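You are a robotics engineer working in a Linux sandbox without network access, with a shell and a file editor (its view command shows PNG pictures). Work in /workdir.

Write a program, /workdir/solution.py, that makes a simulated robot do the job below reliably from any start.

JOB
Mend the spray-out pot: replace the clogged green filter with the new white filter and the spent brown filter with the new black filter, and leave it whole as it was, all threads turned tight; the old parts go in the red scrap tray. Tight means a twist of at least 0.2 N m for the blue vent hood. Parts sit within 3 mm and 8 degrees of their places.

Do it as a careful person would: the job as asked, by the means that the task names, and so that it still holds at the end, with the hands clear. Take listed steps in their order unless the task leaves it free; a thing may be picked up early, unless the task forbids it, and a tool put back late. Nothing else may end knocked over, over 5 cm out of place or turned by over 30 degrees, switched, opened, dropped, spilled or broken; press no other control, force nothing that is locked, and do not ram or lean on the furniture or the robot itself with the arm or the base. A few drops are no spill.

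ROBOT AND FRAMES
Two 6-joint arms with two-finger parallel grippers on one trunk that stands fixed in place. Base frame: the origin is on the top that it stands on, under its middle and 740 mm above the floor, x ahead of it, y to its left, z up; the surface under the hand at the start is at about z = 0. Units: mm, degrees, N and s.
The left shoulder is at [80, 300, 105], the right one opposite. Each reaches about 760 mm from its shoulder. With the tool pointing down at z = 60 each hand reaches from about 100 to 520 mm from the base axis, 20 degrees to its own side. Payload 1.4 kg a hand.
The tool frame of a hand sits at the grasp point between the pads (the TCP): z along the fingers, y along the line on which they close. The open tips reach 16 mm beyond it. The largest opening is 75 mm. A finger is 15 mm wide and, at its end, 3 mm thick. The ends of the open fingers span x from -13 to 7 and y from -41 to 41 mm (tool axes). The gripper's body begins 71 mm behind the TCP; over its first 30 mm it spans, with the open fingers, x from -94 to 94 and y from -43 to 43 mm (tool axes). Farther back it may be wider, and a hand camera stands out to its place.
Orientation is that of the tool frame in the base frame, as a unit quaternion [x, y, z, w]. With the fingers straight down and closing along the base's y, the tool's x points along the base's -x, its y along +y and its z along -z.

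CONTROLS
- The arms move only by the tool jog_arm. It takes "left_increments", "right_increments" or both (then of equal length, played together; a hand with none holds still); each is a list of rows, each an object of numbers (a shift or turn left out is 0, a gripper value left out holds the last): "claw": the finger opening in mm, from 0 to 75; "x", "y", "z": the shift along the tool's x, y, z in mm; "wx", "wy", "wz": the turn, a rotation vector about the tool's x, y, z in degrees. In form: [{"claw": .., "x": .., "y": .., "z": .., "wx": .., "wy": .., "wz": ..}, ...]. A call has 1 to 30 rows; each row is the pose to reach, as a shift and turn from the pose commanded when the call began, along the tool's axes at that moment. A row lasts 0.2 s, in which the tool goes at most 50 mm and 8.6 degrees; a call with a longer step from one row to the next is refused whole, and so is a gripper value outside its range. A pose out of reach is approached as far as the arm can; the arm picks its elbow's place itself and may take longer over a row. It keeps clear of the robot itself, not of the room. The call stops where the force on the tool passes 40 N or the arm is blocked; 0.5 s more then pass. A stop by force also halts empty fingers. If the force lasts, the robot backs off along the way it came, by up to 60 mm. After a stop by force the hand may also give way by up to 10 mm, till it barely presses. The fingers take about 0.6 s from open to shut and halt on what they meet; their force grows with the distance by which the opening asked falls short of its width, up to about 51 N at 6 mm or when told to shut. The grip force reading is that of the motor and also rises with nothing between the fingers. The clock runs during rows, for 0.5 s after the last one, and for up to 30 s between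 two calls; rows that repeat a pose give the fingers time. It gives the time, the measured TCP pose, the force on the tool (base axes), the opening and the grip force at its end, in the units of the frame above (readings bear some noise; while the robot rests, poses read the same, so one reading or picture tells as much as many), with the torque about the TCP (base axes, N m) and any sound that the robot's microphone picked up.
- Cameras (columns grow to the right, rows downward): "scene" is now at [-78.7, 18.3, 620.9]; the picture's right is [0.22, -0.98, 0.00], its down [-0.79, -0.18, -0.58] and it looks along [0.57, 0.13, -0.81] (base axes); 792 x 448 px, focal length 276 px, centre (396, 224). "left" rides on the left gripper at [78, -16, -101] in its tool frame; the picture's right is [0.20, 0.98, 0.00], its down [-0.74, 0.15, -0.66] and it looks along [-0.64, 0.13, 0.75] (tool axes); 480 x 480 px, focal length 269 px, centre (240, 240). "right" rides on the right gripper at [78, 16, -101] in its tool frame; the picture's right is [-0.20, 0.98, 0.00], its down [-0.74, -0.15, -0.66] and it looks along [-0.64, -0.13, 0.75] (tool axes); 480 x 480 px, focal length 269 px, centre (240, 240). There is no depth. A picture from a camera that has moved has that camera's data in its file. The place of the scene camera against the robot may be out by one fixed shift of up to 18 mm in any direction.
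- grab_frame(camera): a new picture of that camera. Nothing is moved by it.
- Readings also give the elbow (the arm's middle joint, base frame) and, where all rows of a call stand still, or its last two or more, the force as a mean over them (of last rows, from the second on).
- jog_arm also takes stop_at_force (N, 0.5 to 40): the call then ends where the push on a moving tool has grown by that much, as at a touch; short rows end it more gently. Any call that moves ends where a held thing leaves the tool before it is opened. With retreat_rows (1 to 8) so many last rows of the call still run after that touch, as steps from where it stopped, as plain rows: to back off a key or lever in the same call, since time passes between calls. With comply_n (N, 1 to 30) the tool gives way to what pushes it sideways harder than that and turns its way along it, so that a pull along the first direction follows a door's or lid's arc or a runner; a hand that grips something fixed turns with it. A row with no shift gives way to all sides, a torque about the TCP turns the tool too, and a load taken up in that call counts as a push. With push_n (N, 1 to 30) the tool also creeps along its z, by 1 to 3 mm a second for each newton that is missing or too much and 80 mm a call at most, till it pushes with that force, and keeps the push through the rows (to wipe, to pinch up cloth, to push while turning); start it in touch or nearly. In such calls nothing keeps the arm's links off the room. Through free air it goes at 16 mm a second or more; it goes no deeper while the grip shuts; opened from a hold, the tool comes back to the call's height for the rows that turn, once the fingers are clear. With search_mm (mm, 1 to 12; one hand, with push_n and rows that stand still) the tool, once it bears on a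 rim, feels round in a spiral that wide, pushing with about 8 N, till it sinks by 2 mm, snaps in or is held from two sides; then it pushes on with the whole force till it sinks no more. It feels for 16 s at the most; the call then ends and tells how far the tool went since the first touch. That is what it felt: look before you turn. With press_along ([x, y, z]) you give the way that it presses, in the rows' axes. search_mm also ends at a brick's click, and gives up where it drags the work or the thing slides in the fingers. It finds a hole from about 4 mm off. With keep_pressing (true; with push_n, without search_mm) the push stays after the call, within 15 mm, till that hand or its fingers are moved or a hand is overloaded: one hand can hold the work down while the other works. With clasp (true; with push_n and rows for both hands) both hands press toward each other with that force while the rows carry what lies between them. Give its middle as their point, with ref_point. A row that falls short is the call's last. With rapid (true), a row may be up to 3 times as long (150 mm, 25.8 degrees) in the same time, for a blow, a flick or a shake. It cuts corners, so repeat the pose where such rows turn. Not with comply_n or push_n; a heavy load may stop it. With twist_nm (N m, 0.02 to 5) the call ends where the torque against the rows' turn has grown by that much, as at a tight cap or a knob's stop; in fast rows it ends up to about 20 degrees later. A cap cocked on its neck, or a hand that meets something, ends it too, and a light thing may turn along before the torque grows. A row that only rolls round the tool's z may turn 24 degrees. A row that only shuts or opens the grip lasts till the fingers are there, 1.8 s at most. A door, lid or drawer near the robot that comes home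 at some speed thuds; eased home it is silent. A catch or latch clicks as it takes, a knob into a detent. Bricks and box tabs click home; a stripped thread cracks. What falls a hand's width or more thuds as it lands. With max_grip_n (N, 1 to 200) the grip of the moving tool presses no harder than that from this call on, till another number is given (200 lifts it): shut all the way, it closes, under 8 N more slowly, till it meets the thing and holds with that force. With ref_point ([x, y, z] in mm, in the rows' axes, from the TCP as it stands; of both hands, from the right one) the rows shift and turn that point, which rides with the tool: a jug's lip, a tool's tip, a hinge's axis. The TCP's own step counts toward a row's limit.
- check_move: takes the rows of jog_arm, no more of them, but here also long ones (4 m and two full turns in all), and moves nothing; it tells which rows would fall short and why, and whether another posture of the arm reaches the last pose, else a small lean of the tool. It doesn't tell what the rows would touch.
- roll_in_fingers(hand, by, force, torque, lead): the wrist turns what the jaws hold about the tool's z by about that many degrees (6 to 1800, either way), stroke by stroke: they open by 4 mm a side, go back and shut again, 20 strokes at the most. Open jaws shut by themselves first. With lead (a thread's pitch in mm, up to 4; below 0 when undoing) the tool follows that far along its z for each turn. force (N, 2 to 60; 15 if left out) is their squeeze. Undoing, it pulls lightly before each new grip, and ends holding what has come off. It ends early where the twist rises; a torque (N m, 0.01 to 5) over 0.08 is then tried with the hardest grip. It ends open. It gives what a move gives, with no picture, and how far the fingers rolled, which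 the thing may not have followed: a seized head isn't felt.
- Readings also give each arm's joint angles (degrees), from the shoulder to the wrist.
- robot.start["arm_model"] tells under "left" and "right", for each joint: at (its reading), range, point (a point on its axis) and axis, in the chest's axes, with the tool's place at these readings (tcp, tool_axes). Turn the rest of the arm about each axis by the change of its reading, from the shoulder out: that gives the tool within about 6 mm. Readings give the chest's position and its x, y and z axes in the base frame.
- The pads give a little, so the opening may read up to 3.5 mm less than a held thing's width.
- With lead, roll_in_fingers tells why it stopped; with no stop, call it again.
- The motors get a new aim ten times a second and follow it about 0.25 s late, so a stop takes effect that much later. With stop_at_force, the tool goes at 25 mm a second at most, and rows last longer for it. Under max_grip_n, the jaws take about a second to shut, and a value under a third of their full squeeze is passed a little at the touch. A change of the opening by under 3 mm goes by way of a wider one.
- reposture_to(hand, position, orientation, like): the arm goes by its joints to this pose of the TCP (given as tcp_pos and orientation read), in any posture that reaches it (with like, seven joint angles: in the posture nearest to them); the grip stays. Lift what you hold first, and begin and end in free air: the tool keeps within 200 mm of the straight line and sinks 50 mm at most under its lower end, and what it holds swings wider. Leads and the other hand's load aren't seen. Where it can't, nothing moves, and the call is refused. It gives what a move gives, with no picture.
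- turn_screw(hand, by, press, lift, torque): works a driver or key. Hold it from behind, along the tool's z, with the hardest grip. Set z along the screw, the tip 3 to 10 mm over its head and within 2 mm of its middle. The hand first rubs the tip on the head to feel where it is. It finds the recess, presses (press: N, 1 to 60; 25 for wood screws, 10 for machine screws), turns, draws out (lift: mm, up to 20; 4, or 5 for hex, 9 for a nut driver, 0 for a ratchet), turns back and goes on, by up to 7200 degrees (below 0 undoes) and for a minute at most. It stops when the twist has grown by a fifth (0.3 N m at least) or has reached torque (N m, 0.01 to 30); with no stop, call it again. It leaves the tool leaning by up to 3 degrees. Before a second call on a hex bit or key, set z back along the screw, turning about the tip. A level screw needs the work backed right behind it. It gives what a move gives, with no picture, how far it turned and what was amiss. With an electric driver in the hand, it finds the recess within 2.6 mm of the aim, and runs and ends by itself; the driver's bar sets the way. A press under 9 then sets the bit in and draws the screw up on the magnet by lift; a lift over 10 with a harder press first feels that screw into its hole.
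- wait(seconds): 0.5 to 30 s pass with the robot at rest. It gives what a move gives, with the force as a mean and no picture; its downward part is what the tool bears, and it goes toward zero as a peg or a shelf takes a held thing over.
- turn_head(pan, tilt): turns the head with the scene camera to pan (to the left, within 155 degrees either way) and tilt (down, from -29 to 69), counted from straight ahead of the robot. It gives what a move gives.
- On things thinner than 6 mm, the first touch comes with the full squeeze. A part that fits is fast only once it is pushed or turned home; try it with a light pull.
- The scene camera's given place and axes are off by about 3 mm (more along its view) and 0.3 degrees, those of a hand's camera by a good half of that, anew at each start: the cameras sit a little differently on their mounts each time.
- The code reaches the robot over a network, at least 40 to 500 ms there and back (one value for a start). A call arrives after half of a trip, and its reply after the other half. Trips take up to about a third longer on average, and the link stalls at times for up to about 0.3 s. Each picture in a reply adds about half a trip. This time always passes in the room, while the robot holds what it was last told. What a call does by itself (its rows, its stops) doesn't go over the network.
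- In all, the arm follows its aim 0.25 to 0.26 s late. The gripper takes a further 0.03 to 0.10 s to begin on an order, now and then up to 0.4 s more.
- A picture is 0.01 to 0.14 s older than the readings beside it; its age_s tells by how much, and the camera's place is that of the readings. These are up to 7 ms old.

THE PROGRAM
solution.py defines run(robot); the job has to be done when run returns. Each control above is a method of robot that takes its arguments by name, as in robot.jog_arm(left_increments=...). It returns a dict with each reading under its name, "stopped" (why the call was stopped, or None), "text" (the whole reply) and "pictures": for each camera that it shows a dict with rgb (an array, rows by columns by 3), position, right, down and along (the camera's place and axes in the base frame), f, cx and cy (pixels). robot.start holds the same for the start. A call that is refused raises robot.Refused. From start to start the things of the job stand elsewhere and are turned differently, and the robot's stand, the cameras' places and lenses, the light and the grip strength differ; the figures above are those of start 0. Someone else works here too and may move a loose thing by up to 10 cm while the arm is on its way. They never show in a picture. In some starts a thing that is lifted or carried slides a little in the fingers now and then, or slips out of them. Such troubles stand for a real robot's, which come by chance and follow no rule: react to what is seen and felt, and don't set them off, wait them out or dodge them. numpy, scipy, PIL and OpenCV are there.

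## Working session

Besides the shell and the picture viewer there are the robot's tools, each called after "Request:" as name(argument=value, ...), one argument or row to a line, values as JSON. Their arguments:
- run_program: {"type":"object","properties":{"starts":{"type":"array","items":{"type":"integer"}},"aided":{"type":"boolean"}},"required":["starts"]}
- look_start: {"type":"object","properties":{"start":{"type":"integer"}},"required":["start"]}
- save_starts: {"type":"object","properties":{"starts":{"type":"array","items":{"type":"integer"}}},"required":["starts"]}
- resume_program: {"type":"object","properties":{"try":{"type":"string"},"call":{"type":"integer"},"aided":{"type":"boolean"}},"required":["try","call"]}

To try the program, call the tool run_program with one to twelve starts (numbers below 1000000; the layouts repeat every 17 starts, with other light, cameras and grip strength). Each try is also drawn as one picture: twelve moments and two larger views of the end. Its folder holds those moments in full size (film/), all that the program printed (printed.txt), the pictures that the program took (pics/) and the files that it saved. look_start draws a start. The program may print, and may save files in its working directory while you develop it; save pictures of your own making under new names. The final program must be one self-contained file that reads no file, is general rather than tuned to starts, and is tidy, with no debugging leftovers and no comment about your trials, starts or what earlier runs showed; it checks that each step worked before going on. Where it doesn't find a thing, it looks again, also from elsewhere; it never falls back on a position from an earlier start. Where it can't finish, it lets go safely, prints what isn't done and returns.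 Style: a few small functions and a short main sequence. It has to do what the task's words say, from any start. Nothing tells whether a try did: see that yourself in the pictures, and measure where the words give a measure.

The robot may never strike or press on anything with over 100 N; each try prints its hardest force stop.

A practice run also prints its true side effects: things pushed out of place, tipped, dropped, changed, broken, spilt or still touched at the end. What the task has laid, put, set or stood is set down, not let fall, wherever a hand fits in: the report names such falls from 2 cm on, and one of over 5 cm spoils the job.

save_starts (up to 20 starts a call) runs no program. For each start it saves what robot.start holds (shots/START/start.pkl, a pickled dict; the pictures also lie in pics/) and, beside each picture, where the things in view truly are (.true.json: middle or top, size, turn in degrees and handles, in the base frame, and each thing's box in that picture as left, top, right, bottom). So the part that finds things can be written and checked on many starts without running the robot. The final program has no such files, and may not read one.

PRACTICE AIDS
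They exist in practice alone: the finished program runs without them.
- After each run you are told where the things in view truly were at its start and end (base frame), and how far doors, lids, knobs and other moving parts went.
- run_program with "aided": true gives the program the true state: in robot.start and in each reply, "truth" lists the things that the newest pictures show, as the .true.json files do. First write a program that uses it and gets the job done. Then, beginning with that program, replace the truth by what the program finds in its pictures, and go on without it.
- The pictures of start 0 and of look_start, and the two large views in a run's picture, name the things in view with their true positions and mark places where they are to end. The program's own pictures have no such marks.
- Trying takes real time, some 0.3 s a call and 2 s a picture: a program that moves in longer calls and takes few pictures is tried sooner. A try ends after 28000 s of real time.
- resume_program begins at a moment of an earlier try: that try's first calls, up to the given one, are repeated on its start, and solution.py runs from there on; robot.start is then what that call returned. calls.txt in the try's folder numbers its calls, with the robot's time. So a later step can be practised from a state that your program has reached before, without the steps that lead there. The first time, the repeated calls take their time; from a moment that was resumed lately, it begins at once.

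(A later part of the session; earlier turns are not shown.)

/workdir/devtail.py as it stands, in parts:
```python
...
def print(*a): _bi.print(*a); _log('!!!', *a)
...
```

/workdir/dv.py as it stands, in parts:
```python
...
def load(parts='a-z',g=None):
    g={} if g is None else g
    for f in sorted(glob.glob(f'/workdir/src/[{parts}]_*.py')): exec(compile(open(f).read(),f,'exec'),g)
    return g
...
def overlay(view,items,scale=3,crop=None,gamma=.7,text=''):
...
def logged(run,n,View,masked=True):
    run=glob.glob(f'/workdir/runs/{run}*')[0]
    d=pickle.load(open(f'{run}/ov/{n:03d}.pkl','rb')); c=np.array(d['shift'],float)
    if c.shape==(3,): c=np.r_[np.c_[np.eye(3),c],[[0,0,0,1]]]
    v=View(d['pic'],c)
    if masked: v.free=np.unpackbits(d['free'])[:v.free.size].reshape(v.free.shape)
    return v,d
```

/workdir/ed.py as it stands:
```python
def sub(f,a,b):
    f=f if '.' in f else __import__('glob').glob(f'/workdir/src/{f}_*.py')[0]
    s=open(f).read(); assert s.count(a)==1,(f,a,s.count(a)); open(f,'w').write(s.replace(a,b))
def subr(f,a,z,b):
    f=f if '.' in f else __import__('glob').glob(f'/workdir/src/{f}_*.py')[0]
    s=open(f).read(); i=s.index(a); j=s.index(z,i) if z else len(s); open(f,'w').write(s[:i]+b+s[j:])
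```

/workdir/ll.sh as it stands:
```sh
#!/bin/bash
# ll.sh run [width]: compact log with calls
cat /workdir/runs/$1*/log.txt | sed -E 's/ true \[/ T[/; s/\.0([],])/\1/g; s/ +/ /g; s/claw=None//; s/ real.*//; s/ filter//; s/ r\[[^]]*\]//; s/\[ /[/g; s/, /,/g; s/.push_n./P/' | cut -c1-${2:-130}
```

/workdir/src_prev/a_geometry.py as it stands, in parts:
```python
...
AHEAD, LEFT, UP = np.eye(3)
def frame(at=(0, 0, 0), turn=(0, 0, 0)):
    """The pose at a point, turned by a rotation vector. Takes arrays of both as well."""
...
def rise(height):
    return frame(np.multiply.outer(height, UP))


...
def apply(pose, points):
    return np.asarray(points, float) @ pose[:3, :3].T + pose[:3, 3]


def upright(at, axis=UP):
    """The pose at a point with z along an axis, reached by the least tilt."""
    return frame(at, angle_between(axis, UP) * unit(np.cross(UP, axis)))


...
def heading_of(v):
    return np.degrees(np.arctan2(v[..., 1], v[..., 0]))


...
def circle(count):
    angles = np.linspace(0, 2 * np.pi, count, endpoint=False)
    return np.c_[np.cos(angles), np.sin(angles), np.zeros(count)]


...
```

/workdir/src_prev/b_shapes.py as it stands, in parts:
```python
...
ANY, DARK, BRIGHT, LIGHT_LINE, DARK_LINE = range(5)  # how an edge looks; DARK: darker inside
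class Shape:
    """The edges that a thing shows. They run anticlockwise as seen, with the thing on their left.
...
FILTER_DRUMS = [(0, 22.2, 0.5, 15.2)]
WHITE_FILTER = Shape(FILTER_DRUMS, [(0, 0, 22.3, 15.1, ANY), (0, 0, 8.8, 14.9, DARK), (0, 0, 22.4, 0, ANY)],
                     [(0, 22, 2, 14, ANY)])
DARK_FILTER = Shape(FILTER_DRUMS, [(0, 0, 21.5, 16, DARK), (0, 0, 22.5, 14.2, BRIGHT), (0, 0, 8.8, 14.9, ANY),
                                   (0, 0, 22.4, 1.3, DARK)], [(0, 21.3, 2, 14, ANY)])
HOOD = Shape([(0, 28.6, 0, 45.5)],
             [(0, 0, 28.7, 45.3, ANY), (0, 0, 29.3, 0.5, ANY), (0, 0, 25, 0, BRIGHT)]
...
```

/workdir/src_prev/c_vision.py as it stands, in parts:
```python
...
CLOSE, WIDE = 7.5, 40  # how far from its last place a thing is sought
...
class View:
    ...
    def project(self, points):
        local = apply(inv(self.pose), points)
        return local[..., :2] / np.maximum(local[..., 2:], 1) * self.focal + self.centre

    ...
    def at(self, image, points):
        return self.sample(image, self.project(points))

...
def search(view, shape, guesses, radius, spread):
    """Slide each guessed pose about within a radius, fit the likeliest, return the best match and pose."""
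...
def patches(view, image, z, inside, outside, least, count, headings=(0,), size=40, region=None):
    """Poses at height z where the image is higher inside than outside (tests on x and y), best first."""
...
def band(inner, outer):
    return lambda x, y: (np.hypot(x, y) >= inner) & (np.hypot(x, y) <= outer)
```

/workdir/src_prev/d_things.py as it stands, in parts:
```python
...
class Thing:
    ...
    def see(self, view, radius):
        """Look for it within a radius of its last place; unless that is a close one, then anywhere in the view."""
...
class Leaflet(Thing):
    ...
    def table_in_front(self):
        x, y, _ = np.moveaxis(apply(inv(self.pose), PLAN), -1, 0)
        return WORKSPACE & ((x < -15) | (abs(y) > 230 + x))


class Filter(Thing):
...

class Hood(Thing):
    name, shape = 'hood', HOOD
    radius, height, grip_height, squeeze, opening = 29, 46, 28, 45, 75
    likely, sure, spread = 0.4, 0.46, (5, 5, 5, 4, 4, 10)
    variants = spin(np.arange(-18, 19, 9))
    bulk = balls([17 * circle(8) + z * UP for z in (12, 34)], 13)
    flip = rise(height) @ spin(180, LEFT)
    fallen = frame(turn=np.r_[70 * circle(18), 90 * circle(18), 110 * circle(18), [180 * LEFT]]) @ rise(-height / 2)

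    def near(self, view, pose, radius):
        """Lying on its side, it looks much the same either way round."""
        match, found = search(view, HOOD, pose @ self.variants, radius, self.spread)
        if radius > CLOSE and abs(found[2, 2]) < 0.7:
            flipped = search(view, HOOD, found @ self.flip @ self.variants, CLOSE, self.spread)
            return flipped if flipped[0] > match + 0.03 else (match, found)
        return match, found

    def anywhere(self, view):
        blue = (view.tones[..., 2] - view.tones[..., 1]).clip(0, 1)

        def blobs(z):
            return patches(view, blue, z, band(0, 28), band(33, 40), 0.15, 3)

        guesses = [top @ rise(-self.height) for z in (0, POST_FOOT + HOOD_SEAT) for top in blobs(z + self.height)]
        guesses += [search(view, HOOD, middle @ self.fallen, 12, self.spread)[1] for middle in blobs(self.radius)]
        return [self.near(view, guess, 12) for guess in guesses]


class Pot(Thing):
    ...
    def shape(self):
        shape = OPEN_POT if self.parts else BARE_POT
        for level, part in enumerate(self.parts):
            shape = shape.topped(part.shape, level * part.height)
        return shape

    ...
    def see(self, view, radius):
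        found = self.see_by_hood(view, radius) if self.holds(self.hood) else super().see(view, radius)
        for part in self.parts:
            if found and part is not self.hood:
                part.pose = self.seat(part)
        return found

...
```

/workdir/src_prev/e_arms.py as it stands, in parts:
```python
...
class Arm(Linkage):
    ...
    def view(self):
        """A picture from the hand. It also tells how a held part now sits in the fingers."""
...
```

```bash
cd /workdir; ls runs/046_start691; ls runs/046_start691/pics | wc -l; ls runs/046_start691/pics | tail -6; tail -5 runs/046_start691/calls.txt | cut -c1-300; ls runs/046_start691/film
```

```text
calls.txt
film
film.png
pics
printed.txt
solution.py
156
348_right.json
348_right.png
356_right.json
356_right.png
365_right.json
365_right.png
324 575.0 s jog_arm
325 575.1 s grab_frame
326 578.0 s jog_arm
327 579.0 s jog_arm
328 582.1 s jog_arm
00_0s.png
01_39s.png
02_65s.png
03_94s.png
04_122s.png
05_156s.png
06_193s.png
07_241s.png
08_301s.png
09_376s.png
10_469s.png
11_582s.png
```

View /workdir/runs/046_start691/film.png

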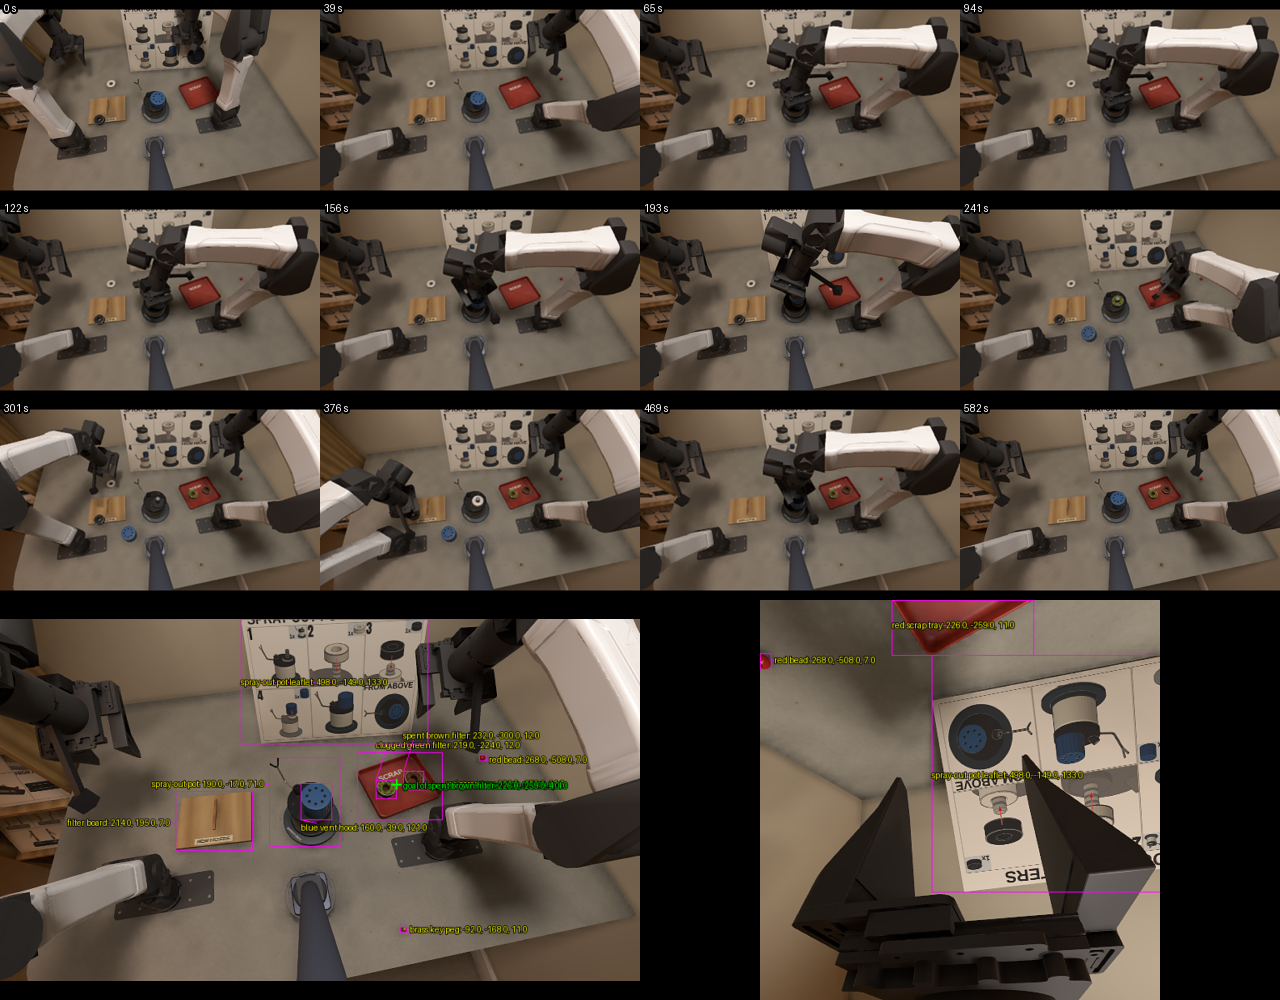

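```bash
cd /workdir; python - <<'E'
import glob,cv2,numpy as np
rows=[]
for s in (691,694,713):
    fs=[f for f in sorted(glob.glob(f'runs/046_start{s}/pics/*.png')) if 'scene' not in f]
    fs=fs[-30:-10]
    ims=[]
    for f in fs:
        im=cv2.resize(cv2.imread(f)[0:330,75:405],(150,150),interpolation=cv2.INTER_AREA)
        cv2.putText(im,f'{s} '+f.split('/')[-1][:5],(2,12),0,0.4,(0,255,255),1); ims.append(im)
    rows+= [np.hstack(ims[:10]),np.hstack(ims[10:])]
cv2.imwrite('pics/z.png',np.vstack(rows))
E
```

```text
(no output)
```

View /workdir/pics/z.png

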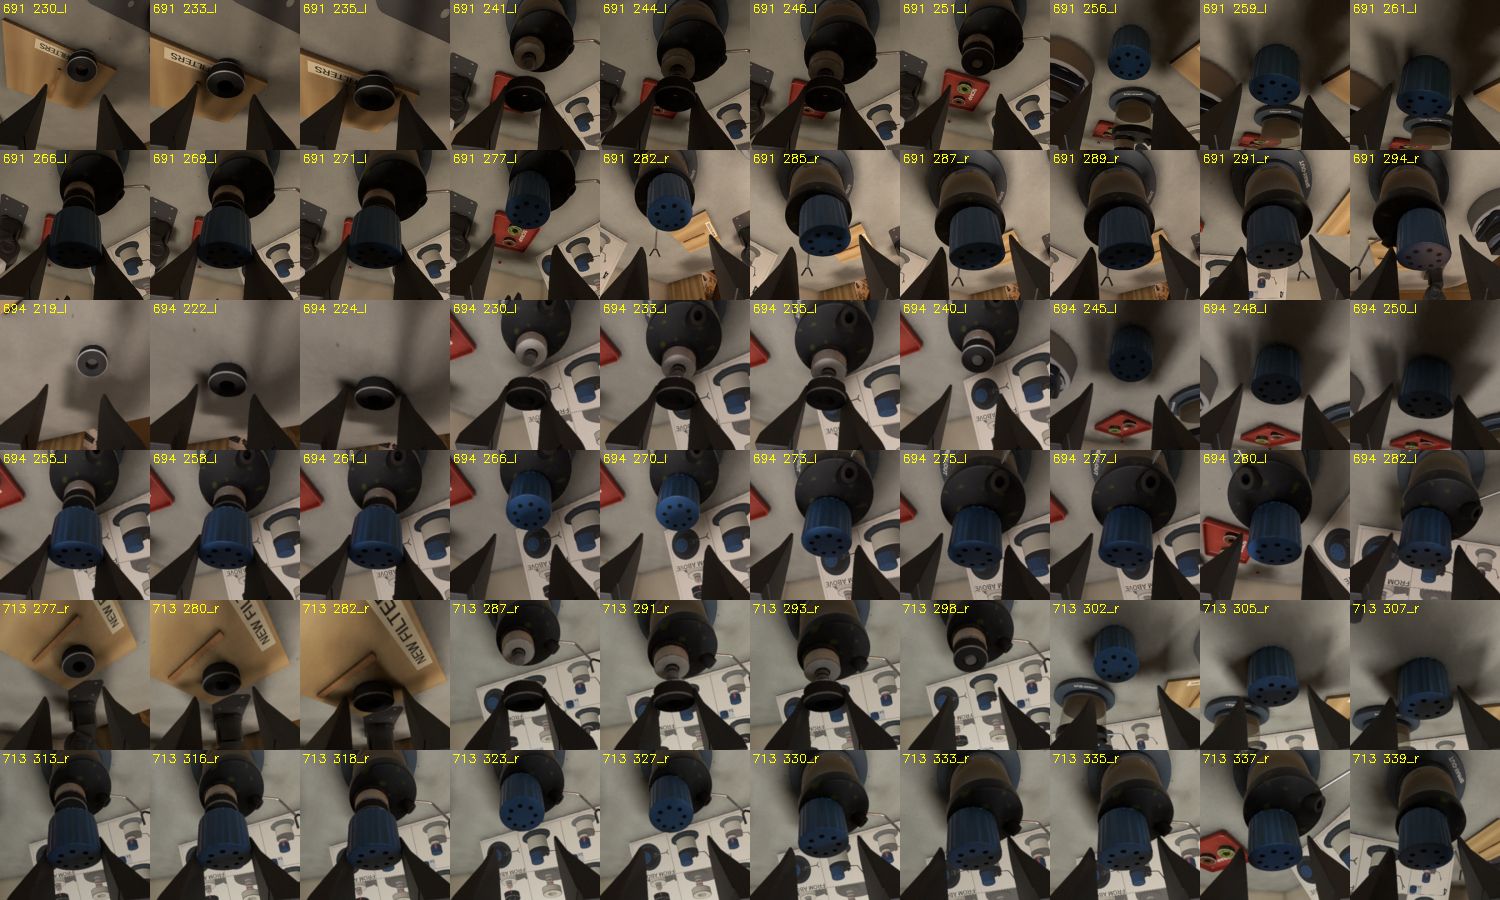

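```bash
cd /workdir; ./ll.sh 038_start612 140 | tail -34; head -3 runs/046_start691/calls.txt; awk '{print $1,$2,$4}' runs/046_start691/calls.txt | tail -75 | tr '\n' ';'
```

```text
 #280 t623 r n2 claw=0 {'max_grip_n': 45} p[284.6 -37.3 140.4] e[-0.9 0.6 -0. ] F[2.7,3.2,1.6] T[-0.09,0.12,0.04] g56.7 
 #281 t625 r n5  {P: 13} p[284.3 -37.2 138.8] e[-0.3 0.1 -1.6] F[1.3,0.1,13.6] T[-0.17,0.26,0.09] g56.7 
 #282 t630 r n23  {P: 13,'twist_nm': 0.4} p[278.4 -36.2 137.2] e[0.3 -1.3 -3.3] F[-3,-3.6,16] T[-0.21,0.02,0.07] g56.7 
 #283 t632 r n2 claw=75 p[278.9 -35.8 133.5] e[0.5 0.4 -7.7] F[-1.9,-2,-1.2] T[-0.04,-0.03,0.03] g74.8 
 #284 t636 r n16  p[284.3 -36.4 141. ] e[-0.7 0.9 0.6] F[-3.1,-3,-2.6] T[0.04,0,-0.02] g74.8 
 #285 t637 r n1  p[284.4 -36.6 140.4] e[-0.6 0.7 -0. ] F[-2,-2.2,-2] T[-0.02,0.03,-0.02] g74.8 
 v71 #286 hood m=0.72 [284.5 -33.6 98.8] t[0.6 0.1] h93 
 #287 t639 r n2 claw=0 {'max_grip_n': 45} p[284.9 -37.1 140.5] e[0.5 -0.5 0.1] F[2.3,2.5,2.5] T[-0.12,0.07,0.03] g56.7 
 #288 t641 r n5  {P: 13} p[284.5 -36.5 138.4] e[-0.4 0.6 -2.1] F[-1.4,-1.6,14.7] T[0.19,-0.29,-0.03] g56.7 
 #289 t647 r n23  {P: 13,'twist_nm': 0.4} p[278.5 -35.6 137.2] e[0.5 -1. -2.3] F[-2.2,-5.7,12.7] T[0.68,-0.06,0.13] g56.7 
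 #290 t648 r n2 claw=75 p[278.1 -36.2 134.2] e[-0.3 -0.6 -7.1] F[-2.2,-2.2,-0.7] T[0.01,-0.02,0.03] g74.5 
 #291 t652 r n16  p[285.8 -36.8 140.5] e[1. 0.2 1. ] F[-3.1,-3.1,-2.6] T[0,-0.04,-0.06] g74.5 
 #292 t654 r n1  p[284.6 -37.1 139.2] e[-0.2 -0.1 -0.2] F[1.1,2.5,1.4] T[-0.01,0,-0.04] g74.5 
 v72 #293 hood m=0.67 [285.1 -33.6 98.3] t[0.8 -0. ] h94 
 #294 t656 r n2 claw=0 {'max_grip_n': 45} p[285.4 -37. 139.3] e[0.8 0.1 0. ] F[-3.1,-3.8,0.3] T[0.28,-0.36,-0.05] g57.0 
 #295 t658 r n5  {P: 13} p[283.9 -36.1 137.7] e[-1.5 0.9 -1.6] F[-1.5,-3,12.4] T[0.27,-0.19,0.02] g57.0 
 #296 t660 r n3  {P: 13} p[283.6 -36.3 137.7] e[0.1 -0.2 -0.1] F[0.3,-3.8,13.9] T[-0.13,0.46,0.17] g57.0 
 #297 t661 r n3  {P: 13} p[283.4 -36.5 137.6] e[0.2 -0.2 -0.2] F[1.8,-1.4,16.1] T[-0.14,0.46,0.21] g57.0 
 #298 t662 r n3  {P: 13} p[283.3 -36.6 137.5] e[0.3 -0. -0.2] F[2.1,-3.9,14.9] T[0.33,0.33,0.27] g57.0 
 #299 t664 r n3  {P: 13} p[282.8 -36.5 137.6] e[-0.1 0.1 0. ] F[3.7,-2.8,15.7] T[-0.03,0.76,0.3] g57.0 
 #300 t666 r n3  {P: 13} p[282.5 -36.7 137.3] e[0.1 -0.3 -0.4] F[3.4,-3.5,16.9] T[0,0.77,0.35] g57.0 
 #301 t667 r n3  {P: 13} p[282.4 -36.7 137.4] e[0.3 -0.1 0.1] F[-0.7,-4.1,12] T[0.25,0.18,0.34] g57.0 
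 #302 t669 r n3  {P: 13} p[282.1 -36.6 137.2] e[0.1 0. -0.3] F[-1.4,-5.6,12.1] T[0.29,0.09,0.32] g57.0 
 #303 t670 r n3  {P: 13} p[282.5 -36.7 136.9] e[0.7 -0.2 -0.3] F[1.2,-3.1,16.6] T[-0.13,0.3,0.75] g57.0 
 #304 t672 r n2 claw=75 p[280.9 -35.8 135.7] e[-1.5 1. -5.2] F[-0.8,-1.1,-0.2] T[-0.01,0.05,0.03] g74.8 
 #305 t674 r n3  p[282.4 -37.1 137.3] e[-0.7 -0.6 -1.7] F[-1.2,-1.8,-2.4] T[0,0,0.04] g74.8 
 v73 #306 hood m=0.68 [283.3 -34.9 98.4] t[0.1 -0.1] h71 
 v73 #306 pot m=0.59 [283.3 -34.8 106.6] t[0.3 -0.2] h-110 
 #307 t677 r n9  p[283.4 -36.7 207.8] e[0.9 0.4 1.2] F[-2.3,-3.2,-3.3] T[0.06,-0.01,0.04] g74.8 
== free_hands [] #307
 #308 t679 r n2 claw=75 p[283.4 -36.6 207.8] e[0. 0.1 -0. ] F[-1.6,-1.7,-2] T[0.03,0.01,0] g74.8 
 #309 t682 r n10  p[269.6 -301.2 211.7] e[-0.4 -1.2 1.7] F[2.5,0.6,1.1] T[-0.06,-0.03,-0.04] g74.8 
!!! The pot is mended.
end
1 0.1 s grab_frame
2 23.8 s jog_arm
3 26.5 s jog_arm
254 437.4 grab_frame;255 439.8 jog_arm;256 439.9 grab_frame;257 444.0 jog_arm;258 444.1 grab_frame;259 445.0 jog_arm;260 445.1 grab_frame;261 446.7 jog_arm;262 448.3 jog_arm;263 453.9 jog_arm;264 454.9 jog_arm;265 458.7 jog_arm;266 459.5 jog_arm;267 459.6 grab_frame;268 461.3 jog_arm;269 462.9 jog_arm;270 468.5 jog_arm;271 469.5 jog_arm;272 473.3 jog_arm;273 474.1 jog_arm;274 474.2 grab_frame;275 475.8 jog_arm;276 477.4 jog_arm;277 483.0 jog_arm;278 484.0 jog_arm;279 487.8 jog_arm;280 488.6 jog_arm;281 488.7 grab_frame;282 490.7 jog_arm;283 492.3 jog_arm;284 498.3 jog_arm;285 499.3 jog_arm;286 503.1 jog_arm;287 503.9 jog_arm;288 504.0 grab_frame;289 505.7 jog_arm;290 507.3 jog_arm;291 512.5 jog_arm;292 513.5 jog_arm;293 517.3 jog_arm;294 518.1 jog_arm;295 518.2 grab_frame;296 520.0 jog_arm;297 521.6 jog_arm;298 528.4 jog_arm;299 529.4 jog_arm;300 533.2 jog_arm;301 534.0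 jog_arm;302 534.0 grab_frame;303 535.8 jog_arm;304 537.4 jog_arm;305 543.4 jog_arm;306 544.4 jog_arm;307 548.2 jog_arm;308 549.0 jog_arm;309 549.1 grab_frame;310 550.7 jog_arm;311 552.3 jog_arm;312 558.4 jog_arm;313 559.4 jog_arm;314 563.2 jog_arm;315 564.0 jog_arm;316 564.1 grab_frame;317 565.8 jog_arm;318 567.4 jog_arm;319 568.6 jog_arm;320 569.8 jog_arm;321 571.0 jog_arm;322 572.2 jog_arm;323 573.2 jog_arm;324 575.0 jog_arm;325 575.1 grab_frame;326 578.0 jog_arm;327 579.0 jog_arm;328 582.1 jog_arm;
```

```bash
cd /workdir; grep -l "true \[" runs/*/log.txt | tail -12; for f in $(grep -l "true \[" runs/*/log.txt); do grep -q "== screw_on" $f && { echo $f; awk '/== screw_on/{on=1} on&&/ hood m=/{print substr($0,index($0,"true"),60)}' $f | tail -12 | uniq | tr '\n' ';' | sed 's/true //g; s/tilt [0-9.]*//g' | cut -c1-420; echo; awk '/ pot m=/{l=substr($0,index($0,"true"),60)} END{print "   pot",l}' $f; }; done | tail -40
```

```text
runs/023_start227/log.txt
runs/023_start228/log.txt
runs/023_start229/log.txt
runs/023_start230/log.txt
runs/023_start233/log.txt
runs/023_start236/log.txt
runs/026_start0/log.txt
runs/027_start0/log.txt
runs/027_start12/log.txt
runs/027_start2/log.txt
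runs/027_start5/log.txt
runs/029_start16/log.txt
runs/021_start214/log.txt
[318.0, -39.0, 127.0] yaw -14.0 ;[318.0, -39.0, 127.0] yaw -102.0 ;[318.0, -39.0, 126.0] yaw 168.0 ;[318.0, -39.0, 125.0] yaw 78.0 ;[318.0, -39.0, 124.0] yaw -12.0 ;[318.0, -39.0, 124.0] yaw -101.0 ;[318.0, -39.0, 123.0] yaw 170.0 ;[319.0, -39.0, 122.0] yaw 80.0 ;[319.0, -39.0, 121.0] yaw -8.0 ;[318.0, -39.0, 121.0] yaw -14.0 ;

   pot true [323.0, -2.0, 71.0] yaw -98.0 tilt 0
runs/021_start215/log.txt
[160.0, -39.0, 127.0] yaw 1.0 ;[160.0, -39.0, 127.0] yaw -87.0 ;[160.0, -39.0, 126.0] yaw -176.0 ;[160.0, -39.0, 125.0] yaw 96.0 ;[160.0, -39.0, 124.0] yaw 6.0 ;[160.0, -38.0, 124.0] yaw -83.0 ;[160.0, -38.0, 123.0] yaw -173.0 ;[160.0, -38.0, 122.0] yaw 99.0 ;[160.0, -38.0, 121.0] yaw 12.0 ;[160.0, -38.0, 121.0] yaw 1.0 ;

   pot true [190.0, -16.0, 71.0] yaw -143.0 tilt 0
runs/021_start218/log.txt
[334.0, 13.0, 127.0] yaw 68.0 ;[334.0, 13.0, 127.0] yaw -21.0 ;[334.0, 13.0, 126.0] yaw -110.0 ;[334.0, 13.0, 125.0] yaw 163.0 ;[334.0, 13.0, 124.0] yaw 74.0 ;[334.0, 13.0, 124.0] yaw -14.0 ;[334.0, 13.0, 123.0] yaw -103.0 ;[334.0, 13.0, 122.0] yaw 168.0 ;[334.0, 13.0, 121.0] yaw 80.0 ;[334.0, 13.0, 121.0] yaw 68.0 ;

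   pot true [312.0, 43.0, 71.0] yaw -53.0 tilt 0
runs/023_start221/log.txt
[284.0, -34.0, 127.0] yaw 17.0 ;[284.0, -34.0, 127.0] yaw -72.0 ;[284.0, -34.0, 126.0] yaw -160.0 ;[284.0, -34.0, 125.0] yaw 111.0 ;[284.0, -34.0, 124.0] yaw 23.0 ;[284.0, -34.0, 124.0] yaw -66.0 ;[284.0, -34.0, 123.0] yaw -155.0 ;[284.0, -34.0, 122.0] yaw 116.0 ;[284.0, -34.0, 121.0] yaw 29.0 ;[284.0, -34.0, 121.0] yaw 17.0 ;

   pot true [298.0, 1.0, 71.0] yaw -112.0 tilt 0
runs/023_start223/log.txt
[177.0, 70.0, 31.0] yaw 117.0 ;

   pot true [124.0, 159.0, 71.0] yaw -90.0 tilt 0
runs/023_start225/log.txt
[337.0, -48.0, 127.0] yaw 92.0 ;[337.0, -48.0, 127.0] yaw 3.0 ;[337.0, -48.0, 126.0] yaw -84.0 ;[337.0, -48.0, 125.0] yaw -173.0 ;[337.0, -48.0, 124.0] yaw 99.0 ;[337.0, -48.0, 124.0] yaw 10.0 ;[337.0, -48.0, 123.0] yaw -78.0 ;[337.0, -48.0, 122.0] yaw -167.0 ;[337.0, -48.0, 121.0] yaw 106.0 ;[336.0, -48.0, 121.0] yaw 91.0 ;

   pot true [339.0, -11.0, 71.0] yaw -93.0 tilt 0
runs/023_start228/log.txt
[116.0, -148.0, 29.0] yaw -8.0 ;

   pot true [241.0, 29.0, 71.0] yaw -87.0 tilt 0
runs/023_start229/log.txt
[189.0, -84.0, 35.0] yaw -176.0 ;

   pot true [253.0, -16.0, 71.0] yaw -72.0 tilt 0
runs/023_start230/log.txt
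[203.0, -6.0, 127.0] yaw 48.0 ;[203.0, -6.0, 127.0] yaw -40.0 ;[203.0, -6.0, 126.0] yaw -130.0 ;[203.0, -6.0, 125.0] yaw 142.0 ;[203.0, -6.0, 124.0] yaw 53.0 ;[203.0, -6.0, 124.0] yaw -35.0 ;[203.0, -6.0, 123.0] yaw -124.0 ;[203.0, -6.0, 122.0] yaw 147.0 ;[203.0, -6.0, 122.0] yaw 58.0 ;[203.0, -6.0, 121.0] yaw 33.0 ;

   pot true [180.0, 24.0, 71.0] yaw -52.0 tilt 0
runs/023_start236/log.txt
[239.0, 126.0, 29.0] yaw 75.0 ;

   pot true [213.0, -38.0, 71.0] yaw -111.0 tilt 0
```

```bash
cd /workdir; python - <<'E'
import glob
for d in sorted(glob.glob('runs/046_*')):
    c=[l.split() for l in open(d+'/calls.txt')]
    t=[float(x[1]) for x in c]; k=[x[3] for x in c]
    # go back from the end to the last check_move: the screwing-on
    end=max(i for i in range(len(c)-6) if k[i]=='check_move')
    long=[i for i in range(end,len(c)) if k[i]=='jog_arm' and t[i]-t[i-1]>4.9 and k[i-1]==k[i-2]=='jog_arm' and k[i-3]=='grab_frame']
    tail=''.join('g' if x=='grab_frame' else 'j' for x in k[long[-1]+1:])
    print(d[-3:],'full strokes',len(long),tail)
E
cat t_black.py | head -30
```

```text
689 full strokes 8 jjjgjjjjjjjjgjjj
690 full strokes 8 jjjgjjjjjjjjgjjj
691 full strokes 8 jjjgjjjjjjjjgjjj
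692 full strokes 8 jjjgjjjjjjjjgjjj
693 full strokes 8 jjjgjjjjjjjjjjjgjjj
694 full strokes 8 jjjgjjjjjjjjjgjjj
695 full strokes 8 jjjgjjjjjjjjjgjjj
696 full strokes 8 jjjgjjjjjjjjgjjj
697 full strokes 8 jjjgjjjjjjjjgjjj
713 full strokes 8 jjjgjjjjjjjjjgjjj
from dv import *
load('a-d',globals())
H=[logged('011',n,View,masked=False) for n in range(28,43,2)]
T=[logged('011',n,View) for n in (24,25,26,43)]
print([d['txt'] for v,d in T])
def test(S,name):
    e=[];ms=[];tl=[]
    for v,d in H:
        m,p=search(v,S,d['items'][0]@Filter.variants,CLOSE,Filter.spread)
        t=np.array(d['truth']['black filter']['centre'])-[285.5,-38.5,114]
        e.append(apply(inv(unspun(d['items'][1])),p[:3,3])-t); ms.append(m); tl.append(turn_of(unspun(p))[:2])
    r=[search(v,S,d['items'][0]@Filter.variants,CLOSE,Filter.spread) for v,d in T]
    print(name,f'{np.mean(ms):.2f}',np.mean(e,0),np.std(e,0),'tilt',np.mean(tl,0),'table',[round(m,2) for m,p in r],np.array([p[2,3] for m,p in r]),'post',(r[-1][1]-T[-1][1]['items'][1])[:3,3])


D=[(0,22.2,.5,15.2)]
test(DARK_FILTER,'nohole')
for hr in (8.8,9.3):
  for r1 in (21.3,21.6):
    for sr in (21.3,22):
        test(Shape(D,[(0,0,r1,16,DARK),(0,0,22.5,14.2,BRIGHT),(0,0,hr,14.9,ANY),(0,0,22.4,1.3,DARK)],[(0,sr,2,14,ANY)]),f'{r1} {hr} {sr}')
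```

```bash
cd /workdir; python - <<'E'
from ed import *
sub('b',"""HOOD = Shape([(0, 28.6""","""FILTER_OUTLINE = Shape(FILTER_DRUMS, [(0, 0, radius, z, ANY) for radius in (8.8, 22.4) for z in (0.7, 15.1)],
                       [(0, 21.7, 2, 14, ANY)])
HOOD = Shape([(0, 28.6""")
sub('d','''class Hood(Thing):
''','''class StandingFilter(Filter):
    """A filter that has fallen and stands on its rim. Its z points out of the face that is nearer to the robot."""
    likely, sure = 0.4, 0.5
    postures = frame(turn=90 * circle(24)[12:]) @ rise(-Filter.height / 2)

    def __init__(self, colour):
        super().__init__(colour)
        self.shape = FILTER_OUTLINE

    def colouring(self, view):
        light, _, blue = np.moveaxis(view.tones, -1, 0)
        return {'white': 3 * light, 'black': -light}.get(self.colour, -2 * blue).clip(0, 1.2)

    def has_colour(self, view, pose):
        return np.median(view.at(self.colouring(view), apply(pose, 15.5 * circle(24) + 8 * UP))) > 0.5

    def anywhere(self, view):
        middles = patches(view, self.colouring(view), self.radius, band(0, 12), band(30, 38), 0.2, 8)
        return [search(view, self.shape, middle @ self.postures, 12, self.spread) for middle in middles]


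class Hood(Thing):
''')
E
grep -n "def logged" -A14 dv.py; cat > t_edge.py <<'E'
from dv import *
import sys,time
load('a-d',globals())
np.set_printoptions(precision=1,suppress=True)
f=StandingFilter('black')
for n in range(9,30):
    v,d=logged('043',n,View)
    if v.rgb.shape[1]==480: v.depths=(-20,0,20)
    t=time.time(); r=sorted(f.anywhere(v),key=lambda e:-e[0])
    print(n,v.rgb.shape[1],f'{time.time()-t:.1f}s',' | '.join(f"{m:.2f} {apply(p,8*UP)} h{heading_of(p[:,2]):.0f} z{p[2,2]:.1f} {f.has_colour(v,p)}" for m,p in r[:2]))
E
export OMP_NUM_THREADS=1 OPENBLAS_NUM_THREADS=1; python t_edge.py
```

```text
31:def logged(run,n,View,masked=True):
32-    run=glob.glob(f'/workdir/runs/{run}*')[0]
33-    d=pickle.load(open(f'{run}/ov/{n:03d}.pkl','rb')); c=np.array(d['shift'],float)
34-    if c.shape==(3,): c=np.r_[np.c_[np.eye(3),c],[[0,0,0,1]]]
35-    v=View(d['pic'],c)
36-    if masked: v.free=np.unpackbits(d['free'])[:v.free.size].reshape(v.free.shape)
37-    return v,d
9 480 1.7s 0.47 [155.9 198.7  10.1] h137 z0.0 True | 0.44 [161.1 208.2  31.5] h144 z-0.2 True
10 480 1.7s 0.59 [ 95.8 230.6  33. ] h177 z-0.2 True | 0.49 [155.2 198.3  10.2] h137 z0.0 True
11 792 1.1s 0.74 [ 392.5 -528.5   23.6] h-112 z0.4 True | 0.70 [ 433.  -500.8   20.8] h-157 z-0.4 True
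12 792 1.2s 0.78 [458.4 416.2  23.8] h115 z0.2 True | 0.71 [ 432.2 -497.7   19.4] h-156 z-0.4 True
13 480 1.1s 0.31 [299.5 148.5  36.7] h-135 z-0.0 False | 0.27 [286.3 247.7  22.7] h122 z-0.1 False
14 792 1.1s 0.78 [133.3 363.4  21.5] h150 z0.0 True | 0.76 [ 22.9 356.9  21.6] h179 z-0.2 True
15 480 1.9s 0.75 [397.8 -17.   11.2] h-132 z0.1 False | 0.58 [ 285.  -102.6   30.7] h-156 z-0.0 True
16 792 1.2s 0.73 [ 397.8 -530.9   23.9] h-112 z0.4 True | 0.69 [ 434.3 -502.2   19.1] h-157 z-0.4 True
17 480 1.9s 0.72 [402.2 -32.   11.2] h-132 z-0.1 False | 0.57 [ 313.5 -151.6    9.9] h-147 z-0.0 True
18 792 1.2s 0.77 [450.8 401.2  23.6] h114 z0.2 True | 0.72 [ 388.9 -526.5   25.2] h-112 z0.4 True
19 480 1.9s 0.90 [ 311.9 -115.    22.3] h138 z-0.0 False | 0.63 [ 449.9 -359.8   10.5] h163 z-0.0 True
20 792 1.1s 0.78 [452.4 401.6  23.1] h115 z0.2 True | 0.74 [ 134.6 -359.7   22. ] h-150 z-0.0 True
21 480 1.9s 0.58 [364.4 -68.8   7.5] h122 z0.1 True | 0.51 [ 490.3 -218.5   10.8] h99 z-0.1 True
22 792 1.1s 0.79 [453.4 401.7  23.8] h115 z0.2 True | 0.64 [440.2  41.2  22.4] h114 z-0.3 True
23 480 1.9s 0.51 [293.3  26.6   8.5] h137 z0.0 True | 0.49 [218.9 -33.6  23.3] h135 z0.1 True
24 480 1.9s 0.36 [482.2  41.3  11.1] h126 z-0.1 True | 0.35 [ 478.3 -219.8    9.6] h91 z-0.1 True
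25 480 1.9s 0.37 [468.6  33.2  24.1] h127 z0.0 True | 0.35 [351.7 -38.7   7. ] h95 z-0.1 True
26 792 1.1s 0.84 [458.8 404.2  23.7] h115 z0.2 True | 0.66 [ 397.3 -165.4   19.2] h103 z-0.4 True
27 792 1.1s 0.80 [453.2 401.7  23.6] h115 z0.2 True | 0.71 [ 432.5 -505.5   20. ] h-155 z-0.4 True
28 480 1.3s 0.74 [579.8 217.5  11. ] h87 z-0.1 True | 0.30 [303.2 141.9  23.5] h-136 z0.0 False
29 792 1.1s 0.76 [133.3 361.6  22.2] h151 z-0.0 True | 0.75 [ 22.9 355.7  21.6] h179 z-0.2 True
```

```bash
cd /workdir; cat > t_edge2.py <<'E'
from dv import *
load('a-d',globals())
ims=[]
f=StandingFilter('black')
for n in (9,11,12,13,15,17,19,21):
    v,d=logged('043',n,View)
    c=v.project(np.array([156.,200,21])); print(n,c)
    h=45 if v.rgb.shape[1]==480 else 22
    im=cv2.getRectSubPix(d['pic']['rgb'][...,::-1].copy(),(2*h,2*h),(float(c[0]),float(c[1])))
    ims.append(cv2.resize(np.clip(im*1.6,0,255).astype(np.uint8),(300,300),interpolation=cv2.INTER_CUBIC))
cv2.imwrite('pics/z.png',np.vstack([np.hstack(ims[:4]),np.hstack(ims[4:])]))
E
python t_edge2.py
```

```text
9 [287.2 126.2]
11 [273.8 284.8]
12 [273.8 284.8]
13 [  52. -477.]
15 [ 223.9 -200.2]
17 [ 379.9 -154.9]
19 [ 3971.9 -2290.5]
21 [637.1  45.6]
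```

View /workdir/pics/z.png

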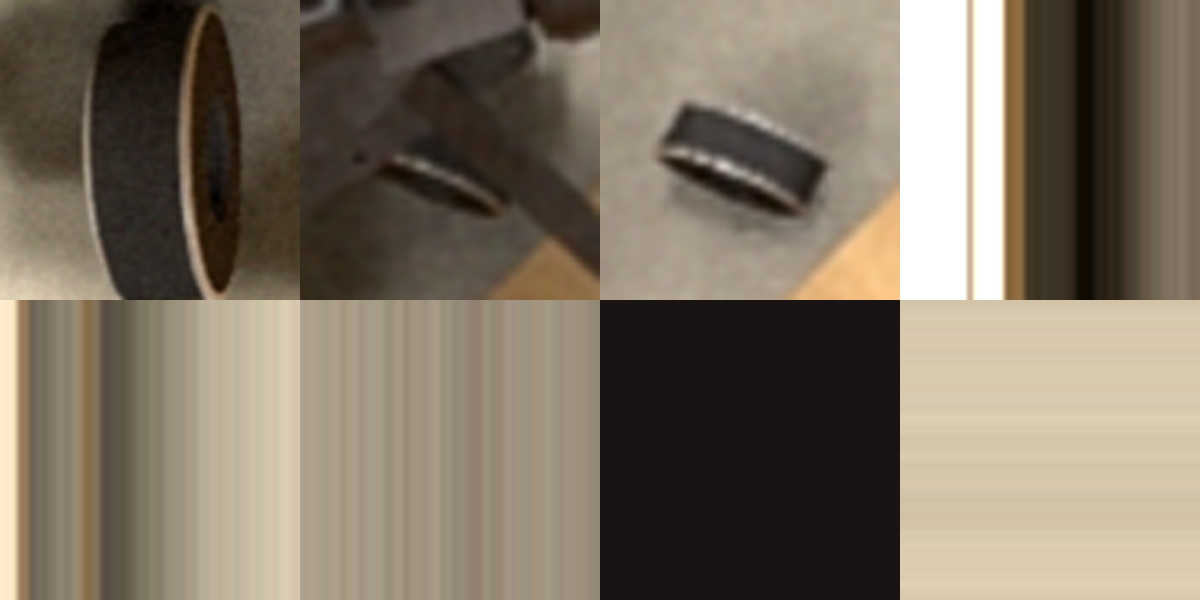

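```bash
cd /workdir; python - <<'E'
from ed import *
subr('b','FILTER_OUTLINE =','HOOD = Shape','''STANDING_WHITE = Shape(FILTER_DRUMS, [(0, 0, radius, z, ANY) for radius in (8.8, 22.4) for z in (0.7, 15.1)],
                       [(0, 22, 2, 14, ANY)])
STANDING_DARK = Shape(FILTER_DRUMS, [(0, 0, 22, z, LIGHT_LINE) for z in (0.8, 15.1)], [(0, 21.5, 2, 14, DARK)])
''')
subr('d','class StandingFilter','class Hood','''class StandingFilter(Filter):
    """A filter that has fallen and stands on its rim. Its z points out of the face that is nearer to the robot."""
    likely, sure = 0.35, 0.45
    postures = frame(turn=90 * circle(24)[12:]) @ rise(-Filter.height / 2)

    def __init__(self, colour):
        super().__init__(colour)
        self.shape = STANDING_WHITE if colour == 'white' else STANDING_DARK

    def colouring(self, view):
        light, _, blue = np.moveaxis(view.tones, -1, 0)
        return {'white': 3 * light, 'black': -light}.get(self.colour, -2 * blue).clip(0, 1.2)

    def has_colour(self, view, pose):
        """The colour has to end with the filter on nearly all sides."""
        middle, colouring = pose @ rise(self.height / 2), self.colouring(view)
        facing = upright(middle[:3, 3], view.pose[:3, 3] - middle[:3, 3])
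        inside = np.median(view.at(colouring, apply(middle, 15.5 * circle(24))))
        around = np.quantile(view.at(colouring, apply(facing, 30 * circle(24))), 0.8)
        return abs(pose[2, 2]) < 0.35 and inside > around + 0.25

    def anywhere(self, view):
        middles = patches(view, self.colouring(view), self.radius, band(0, 12), band(30, 38), 0.2, 12)
        return [search(view, self.shape, middle @ self.postures, 12, self.spread) for middle in middles]


''')
E
cat > t_edge.py <<'E'
from dv import *
import sys,time
load('a-d',globals())
np.set_printoptions(precision=1,suppress=True)
f=StandingFilter('black'); L=Leaflet(); L.see(logged('043',4,View)[0],WIDE)
for n in range(9,30):
    v,d=logged('043',n,View); v.region=L.table_in_front()
    if v.rgb.shape[1]==480: v.depths=(-20,0,20)
    t=time.time(); r=sorted(f.anywhere(v),key=lambda e:-e[0]-f.has_colour(v,e[1]))
    print(n,v.rgb.shape[1],f'{time.time()-t:.1f}s',' | '.join(f"{m:.2f} {apply(p,8*UP)} h{heading_of(p[:,2]):.0f} z{p[2,2]:.1f} {f.has_colour(v,p)}" for m,p in r[:2]))
E
export OMP_NUM_THREADS=1 OPENBLAS_NUM_THREADS=1; python t_edge.py; nproc
```

```text
9 480 1.4s 0.33 [159.9 203.3  28.6] h140 z-0.1 True | 0.31 [155.9 197.5  15.1] h139 z-0.0 False
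10 480 1.4s 0.32 [154.6 204.2  30.4] h151 z-0.0 False | 0.30 [155.2 197.2  13.3] h138 z-0.0 False
11 792 1.4s 0.25 [ 453.9 -408.    23.2] h-127 z0.0 True | 0.10 [ 70.9 125.6  21.8] h150 z-0.1 True
12 792 1.4s 0.46 [151.6 192.7  22.6] h149 z-0.1 True | 0.30 [ 459.3 -407.8   21.9] h-120 z0.2 True
13 480 0.2s 
14 792 1.4s 0.45 [151.7 192.8  22.5] h149 z-0.1 True | 0.05 [134.9 376.2  21.6] h89 z0.0 True
15 480 0.9s 0.26 [277.8 -95.5  12.1] h-151 z0.1 False | 0.18 [ 288.  -110.8   23.2] h-150 z0.1 False
16 792 1.4s 0.25 [  37.9 -362.1   21.1] h179 z-0.2 False | 0.25 [ 451.4 -406.5   20.2] h90 z-0.1 False
17 480 2.1s 0.29 [ 90.9 -81.8  36. ] h177 z-0.0 True | 0.15 [18.   3.3 38.7] h-149 z0.0 True
18 792 1.5s 0.44 [151.7 192.7  22.5] h149 z-0.1 True | 0.05 [ 315.8 -500.    21.1] h-150 z-0.0 True
19 480 2.5s 0.32 [337.4 -85.4  22.4] h137 z-0.0 True | 0.51 [ 428.6 -279.6   35.7] h-179 z-0.0 False
20 792 1.6s 0.44 [151.6 192.6  22.5] h149 z-0.1 True | 0.54 [ 382.4 -258.7   16.6] h98 z-0.4 False
21 480 2.3s 0.53 [ 425.5 -267.1   24.2] h171 z-0.1 False | 0.52 [ 423.9 -341.    31.6] h155 z-0.2 False
22 792 1.4s 0.44 [151.6 192.5  22.3] h149 z-0.1 True | 0.05 [ 275.  -352.4   22.4] h120 z-0.0 True
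23 480 2.4s 0.06 [406.9 -20.9  12.1] h-134 z0.0 True | 0.01 [118.7 -61.   21.9] h-106 z-0.0 True
24 480 2.4s 0.66 [ 398.6 -229.6    5.2] h97 z-0.2 False | 0.50 [ 414.2 -264.3   20.2] h159 z0.0 False
25 480 2.4s 0.66 [ 378.6 -228.6   20.4] h98 z-0.2 False | 0.50 [ 414.1 -264.2   20.2] h159 z0.0 False
26 792 1.4s 0.45 [151.6 192.6  22.5] h149 z-0.1 True | 0.23 [ 403.6 -167.3   22.9] h-105 z0.0 True
27 792 1.4s 0.45 [151.4 192.5  22.1] h149 z-0.1 True | 0.28 [ 438.  -409.2   22.7] h-124 z0.0 True
28 480 0.2s 
29 792 1.4s 0.45 [151.6 192.7  22.5] h149 z-0.1 True | 0.21 [ 36.9 367.5  22.4] h-180 z-0.2 True
1
```

```bash
cd /workdir; cat > t_edge3.py <<'E'
from dv import *
load('a-d',globals())
np.set_printoptions(precision=1,suppress=True)
D=FILTER_DRUMS
shapes={'dark':DARK_FILTER,'white':WHITE_FILTER,
 'a':Shape(D,[(0,0,21.5,16,DARK),(0,0,22.5,14.2,BRIGHT),(0,0,8.8,14.9,ANY),(0,0,22.4,1.6,BRIGHT)],[(0,21.3,2,14,DARK)]),
 'a2':Shape(D,[(0,0,21.5,16,DARK),(0,0,22.5,14.2,BRIGHT),(0,0,8.8,14.9,ANY),(0,0,22.4,1.6,DARK)],[(0,21.3,2,14,DARK)]),
 'b':Shape(D,[(0,0,21.5,16,DARK),(0,0,22.5,14.2,BRIGHT),(0,0,22.4,1.6,DARK)],[(0,21.3,2,14,DARK)]),
 }
ims=[]
for name,S in shapes.items():
  for n in (9,10,12):
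    v,d=logged('043',n,View)
    if n<12: v.depths=(-20,0,20)
    g=frame((154,198,22.5))@frame(turn=90*circle(24))@rise(-8)
    g=[p for p in g if apply(inv(p),v.pose[:3,3])[2]>8]
    m,p=search(v,S,g,12,Filter.spread)
    print(name,n,f'{m:.2f}',apply(p,8*UP),f'h{heading_of(p[:,2]):.0f} z{p[2,2]:.2f}')
    if n==9:
        im=overlay(v,[(S,p)],4); c=(4*v.project(apply(p,8*UP))).astype(int); ims.append(im[c[1]-220:c[1]+220,c[0]-130:c[0]+130])
cv2.imwrite('pics/z.png',np.hstack(ims))
E
python t_edge3.py
```

```text
dark 9 0.66 [155.  204.1  22.3] h151 z0.03
dark 10 0.69 [155.5 205.1  22. ] h151 z0.03
dark 12 0.64 [152.3 201.3  22.9] h153 z-0.01
white 9 0.61 [156.4 207.1  20.7] h151 z0.03
white 10 0.63 [156.6 207.7  20.6] h151 z0.04
white 12 0.76 [155.3 201.8  19.5] h149 z-0.17
a 9 0.54 [157.4 207.   19.7] h151 z0.03
a 10 0.55 [157.3 207.2  20. ] h151 z0.04
a 12 0.46 [153.5 202.2  21. ] h154 z0.01
a2 9 0.58 [155.2 204.4  22.2] h151 z0.03
a2 10 0.60 [155.  204.5  22.5] h151 z0.03
a2 12 0.65 [152.5 201.4  22.9] h154 z-0.00
b 9 0.63 [154.8 203.8  22.6] h151 z0.03
b 10 0.62 [155.2 204.7  22.4] h151 z0.03
b 12 0.69 [150.9 200.   26.7] h153 z-0.01
```

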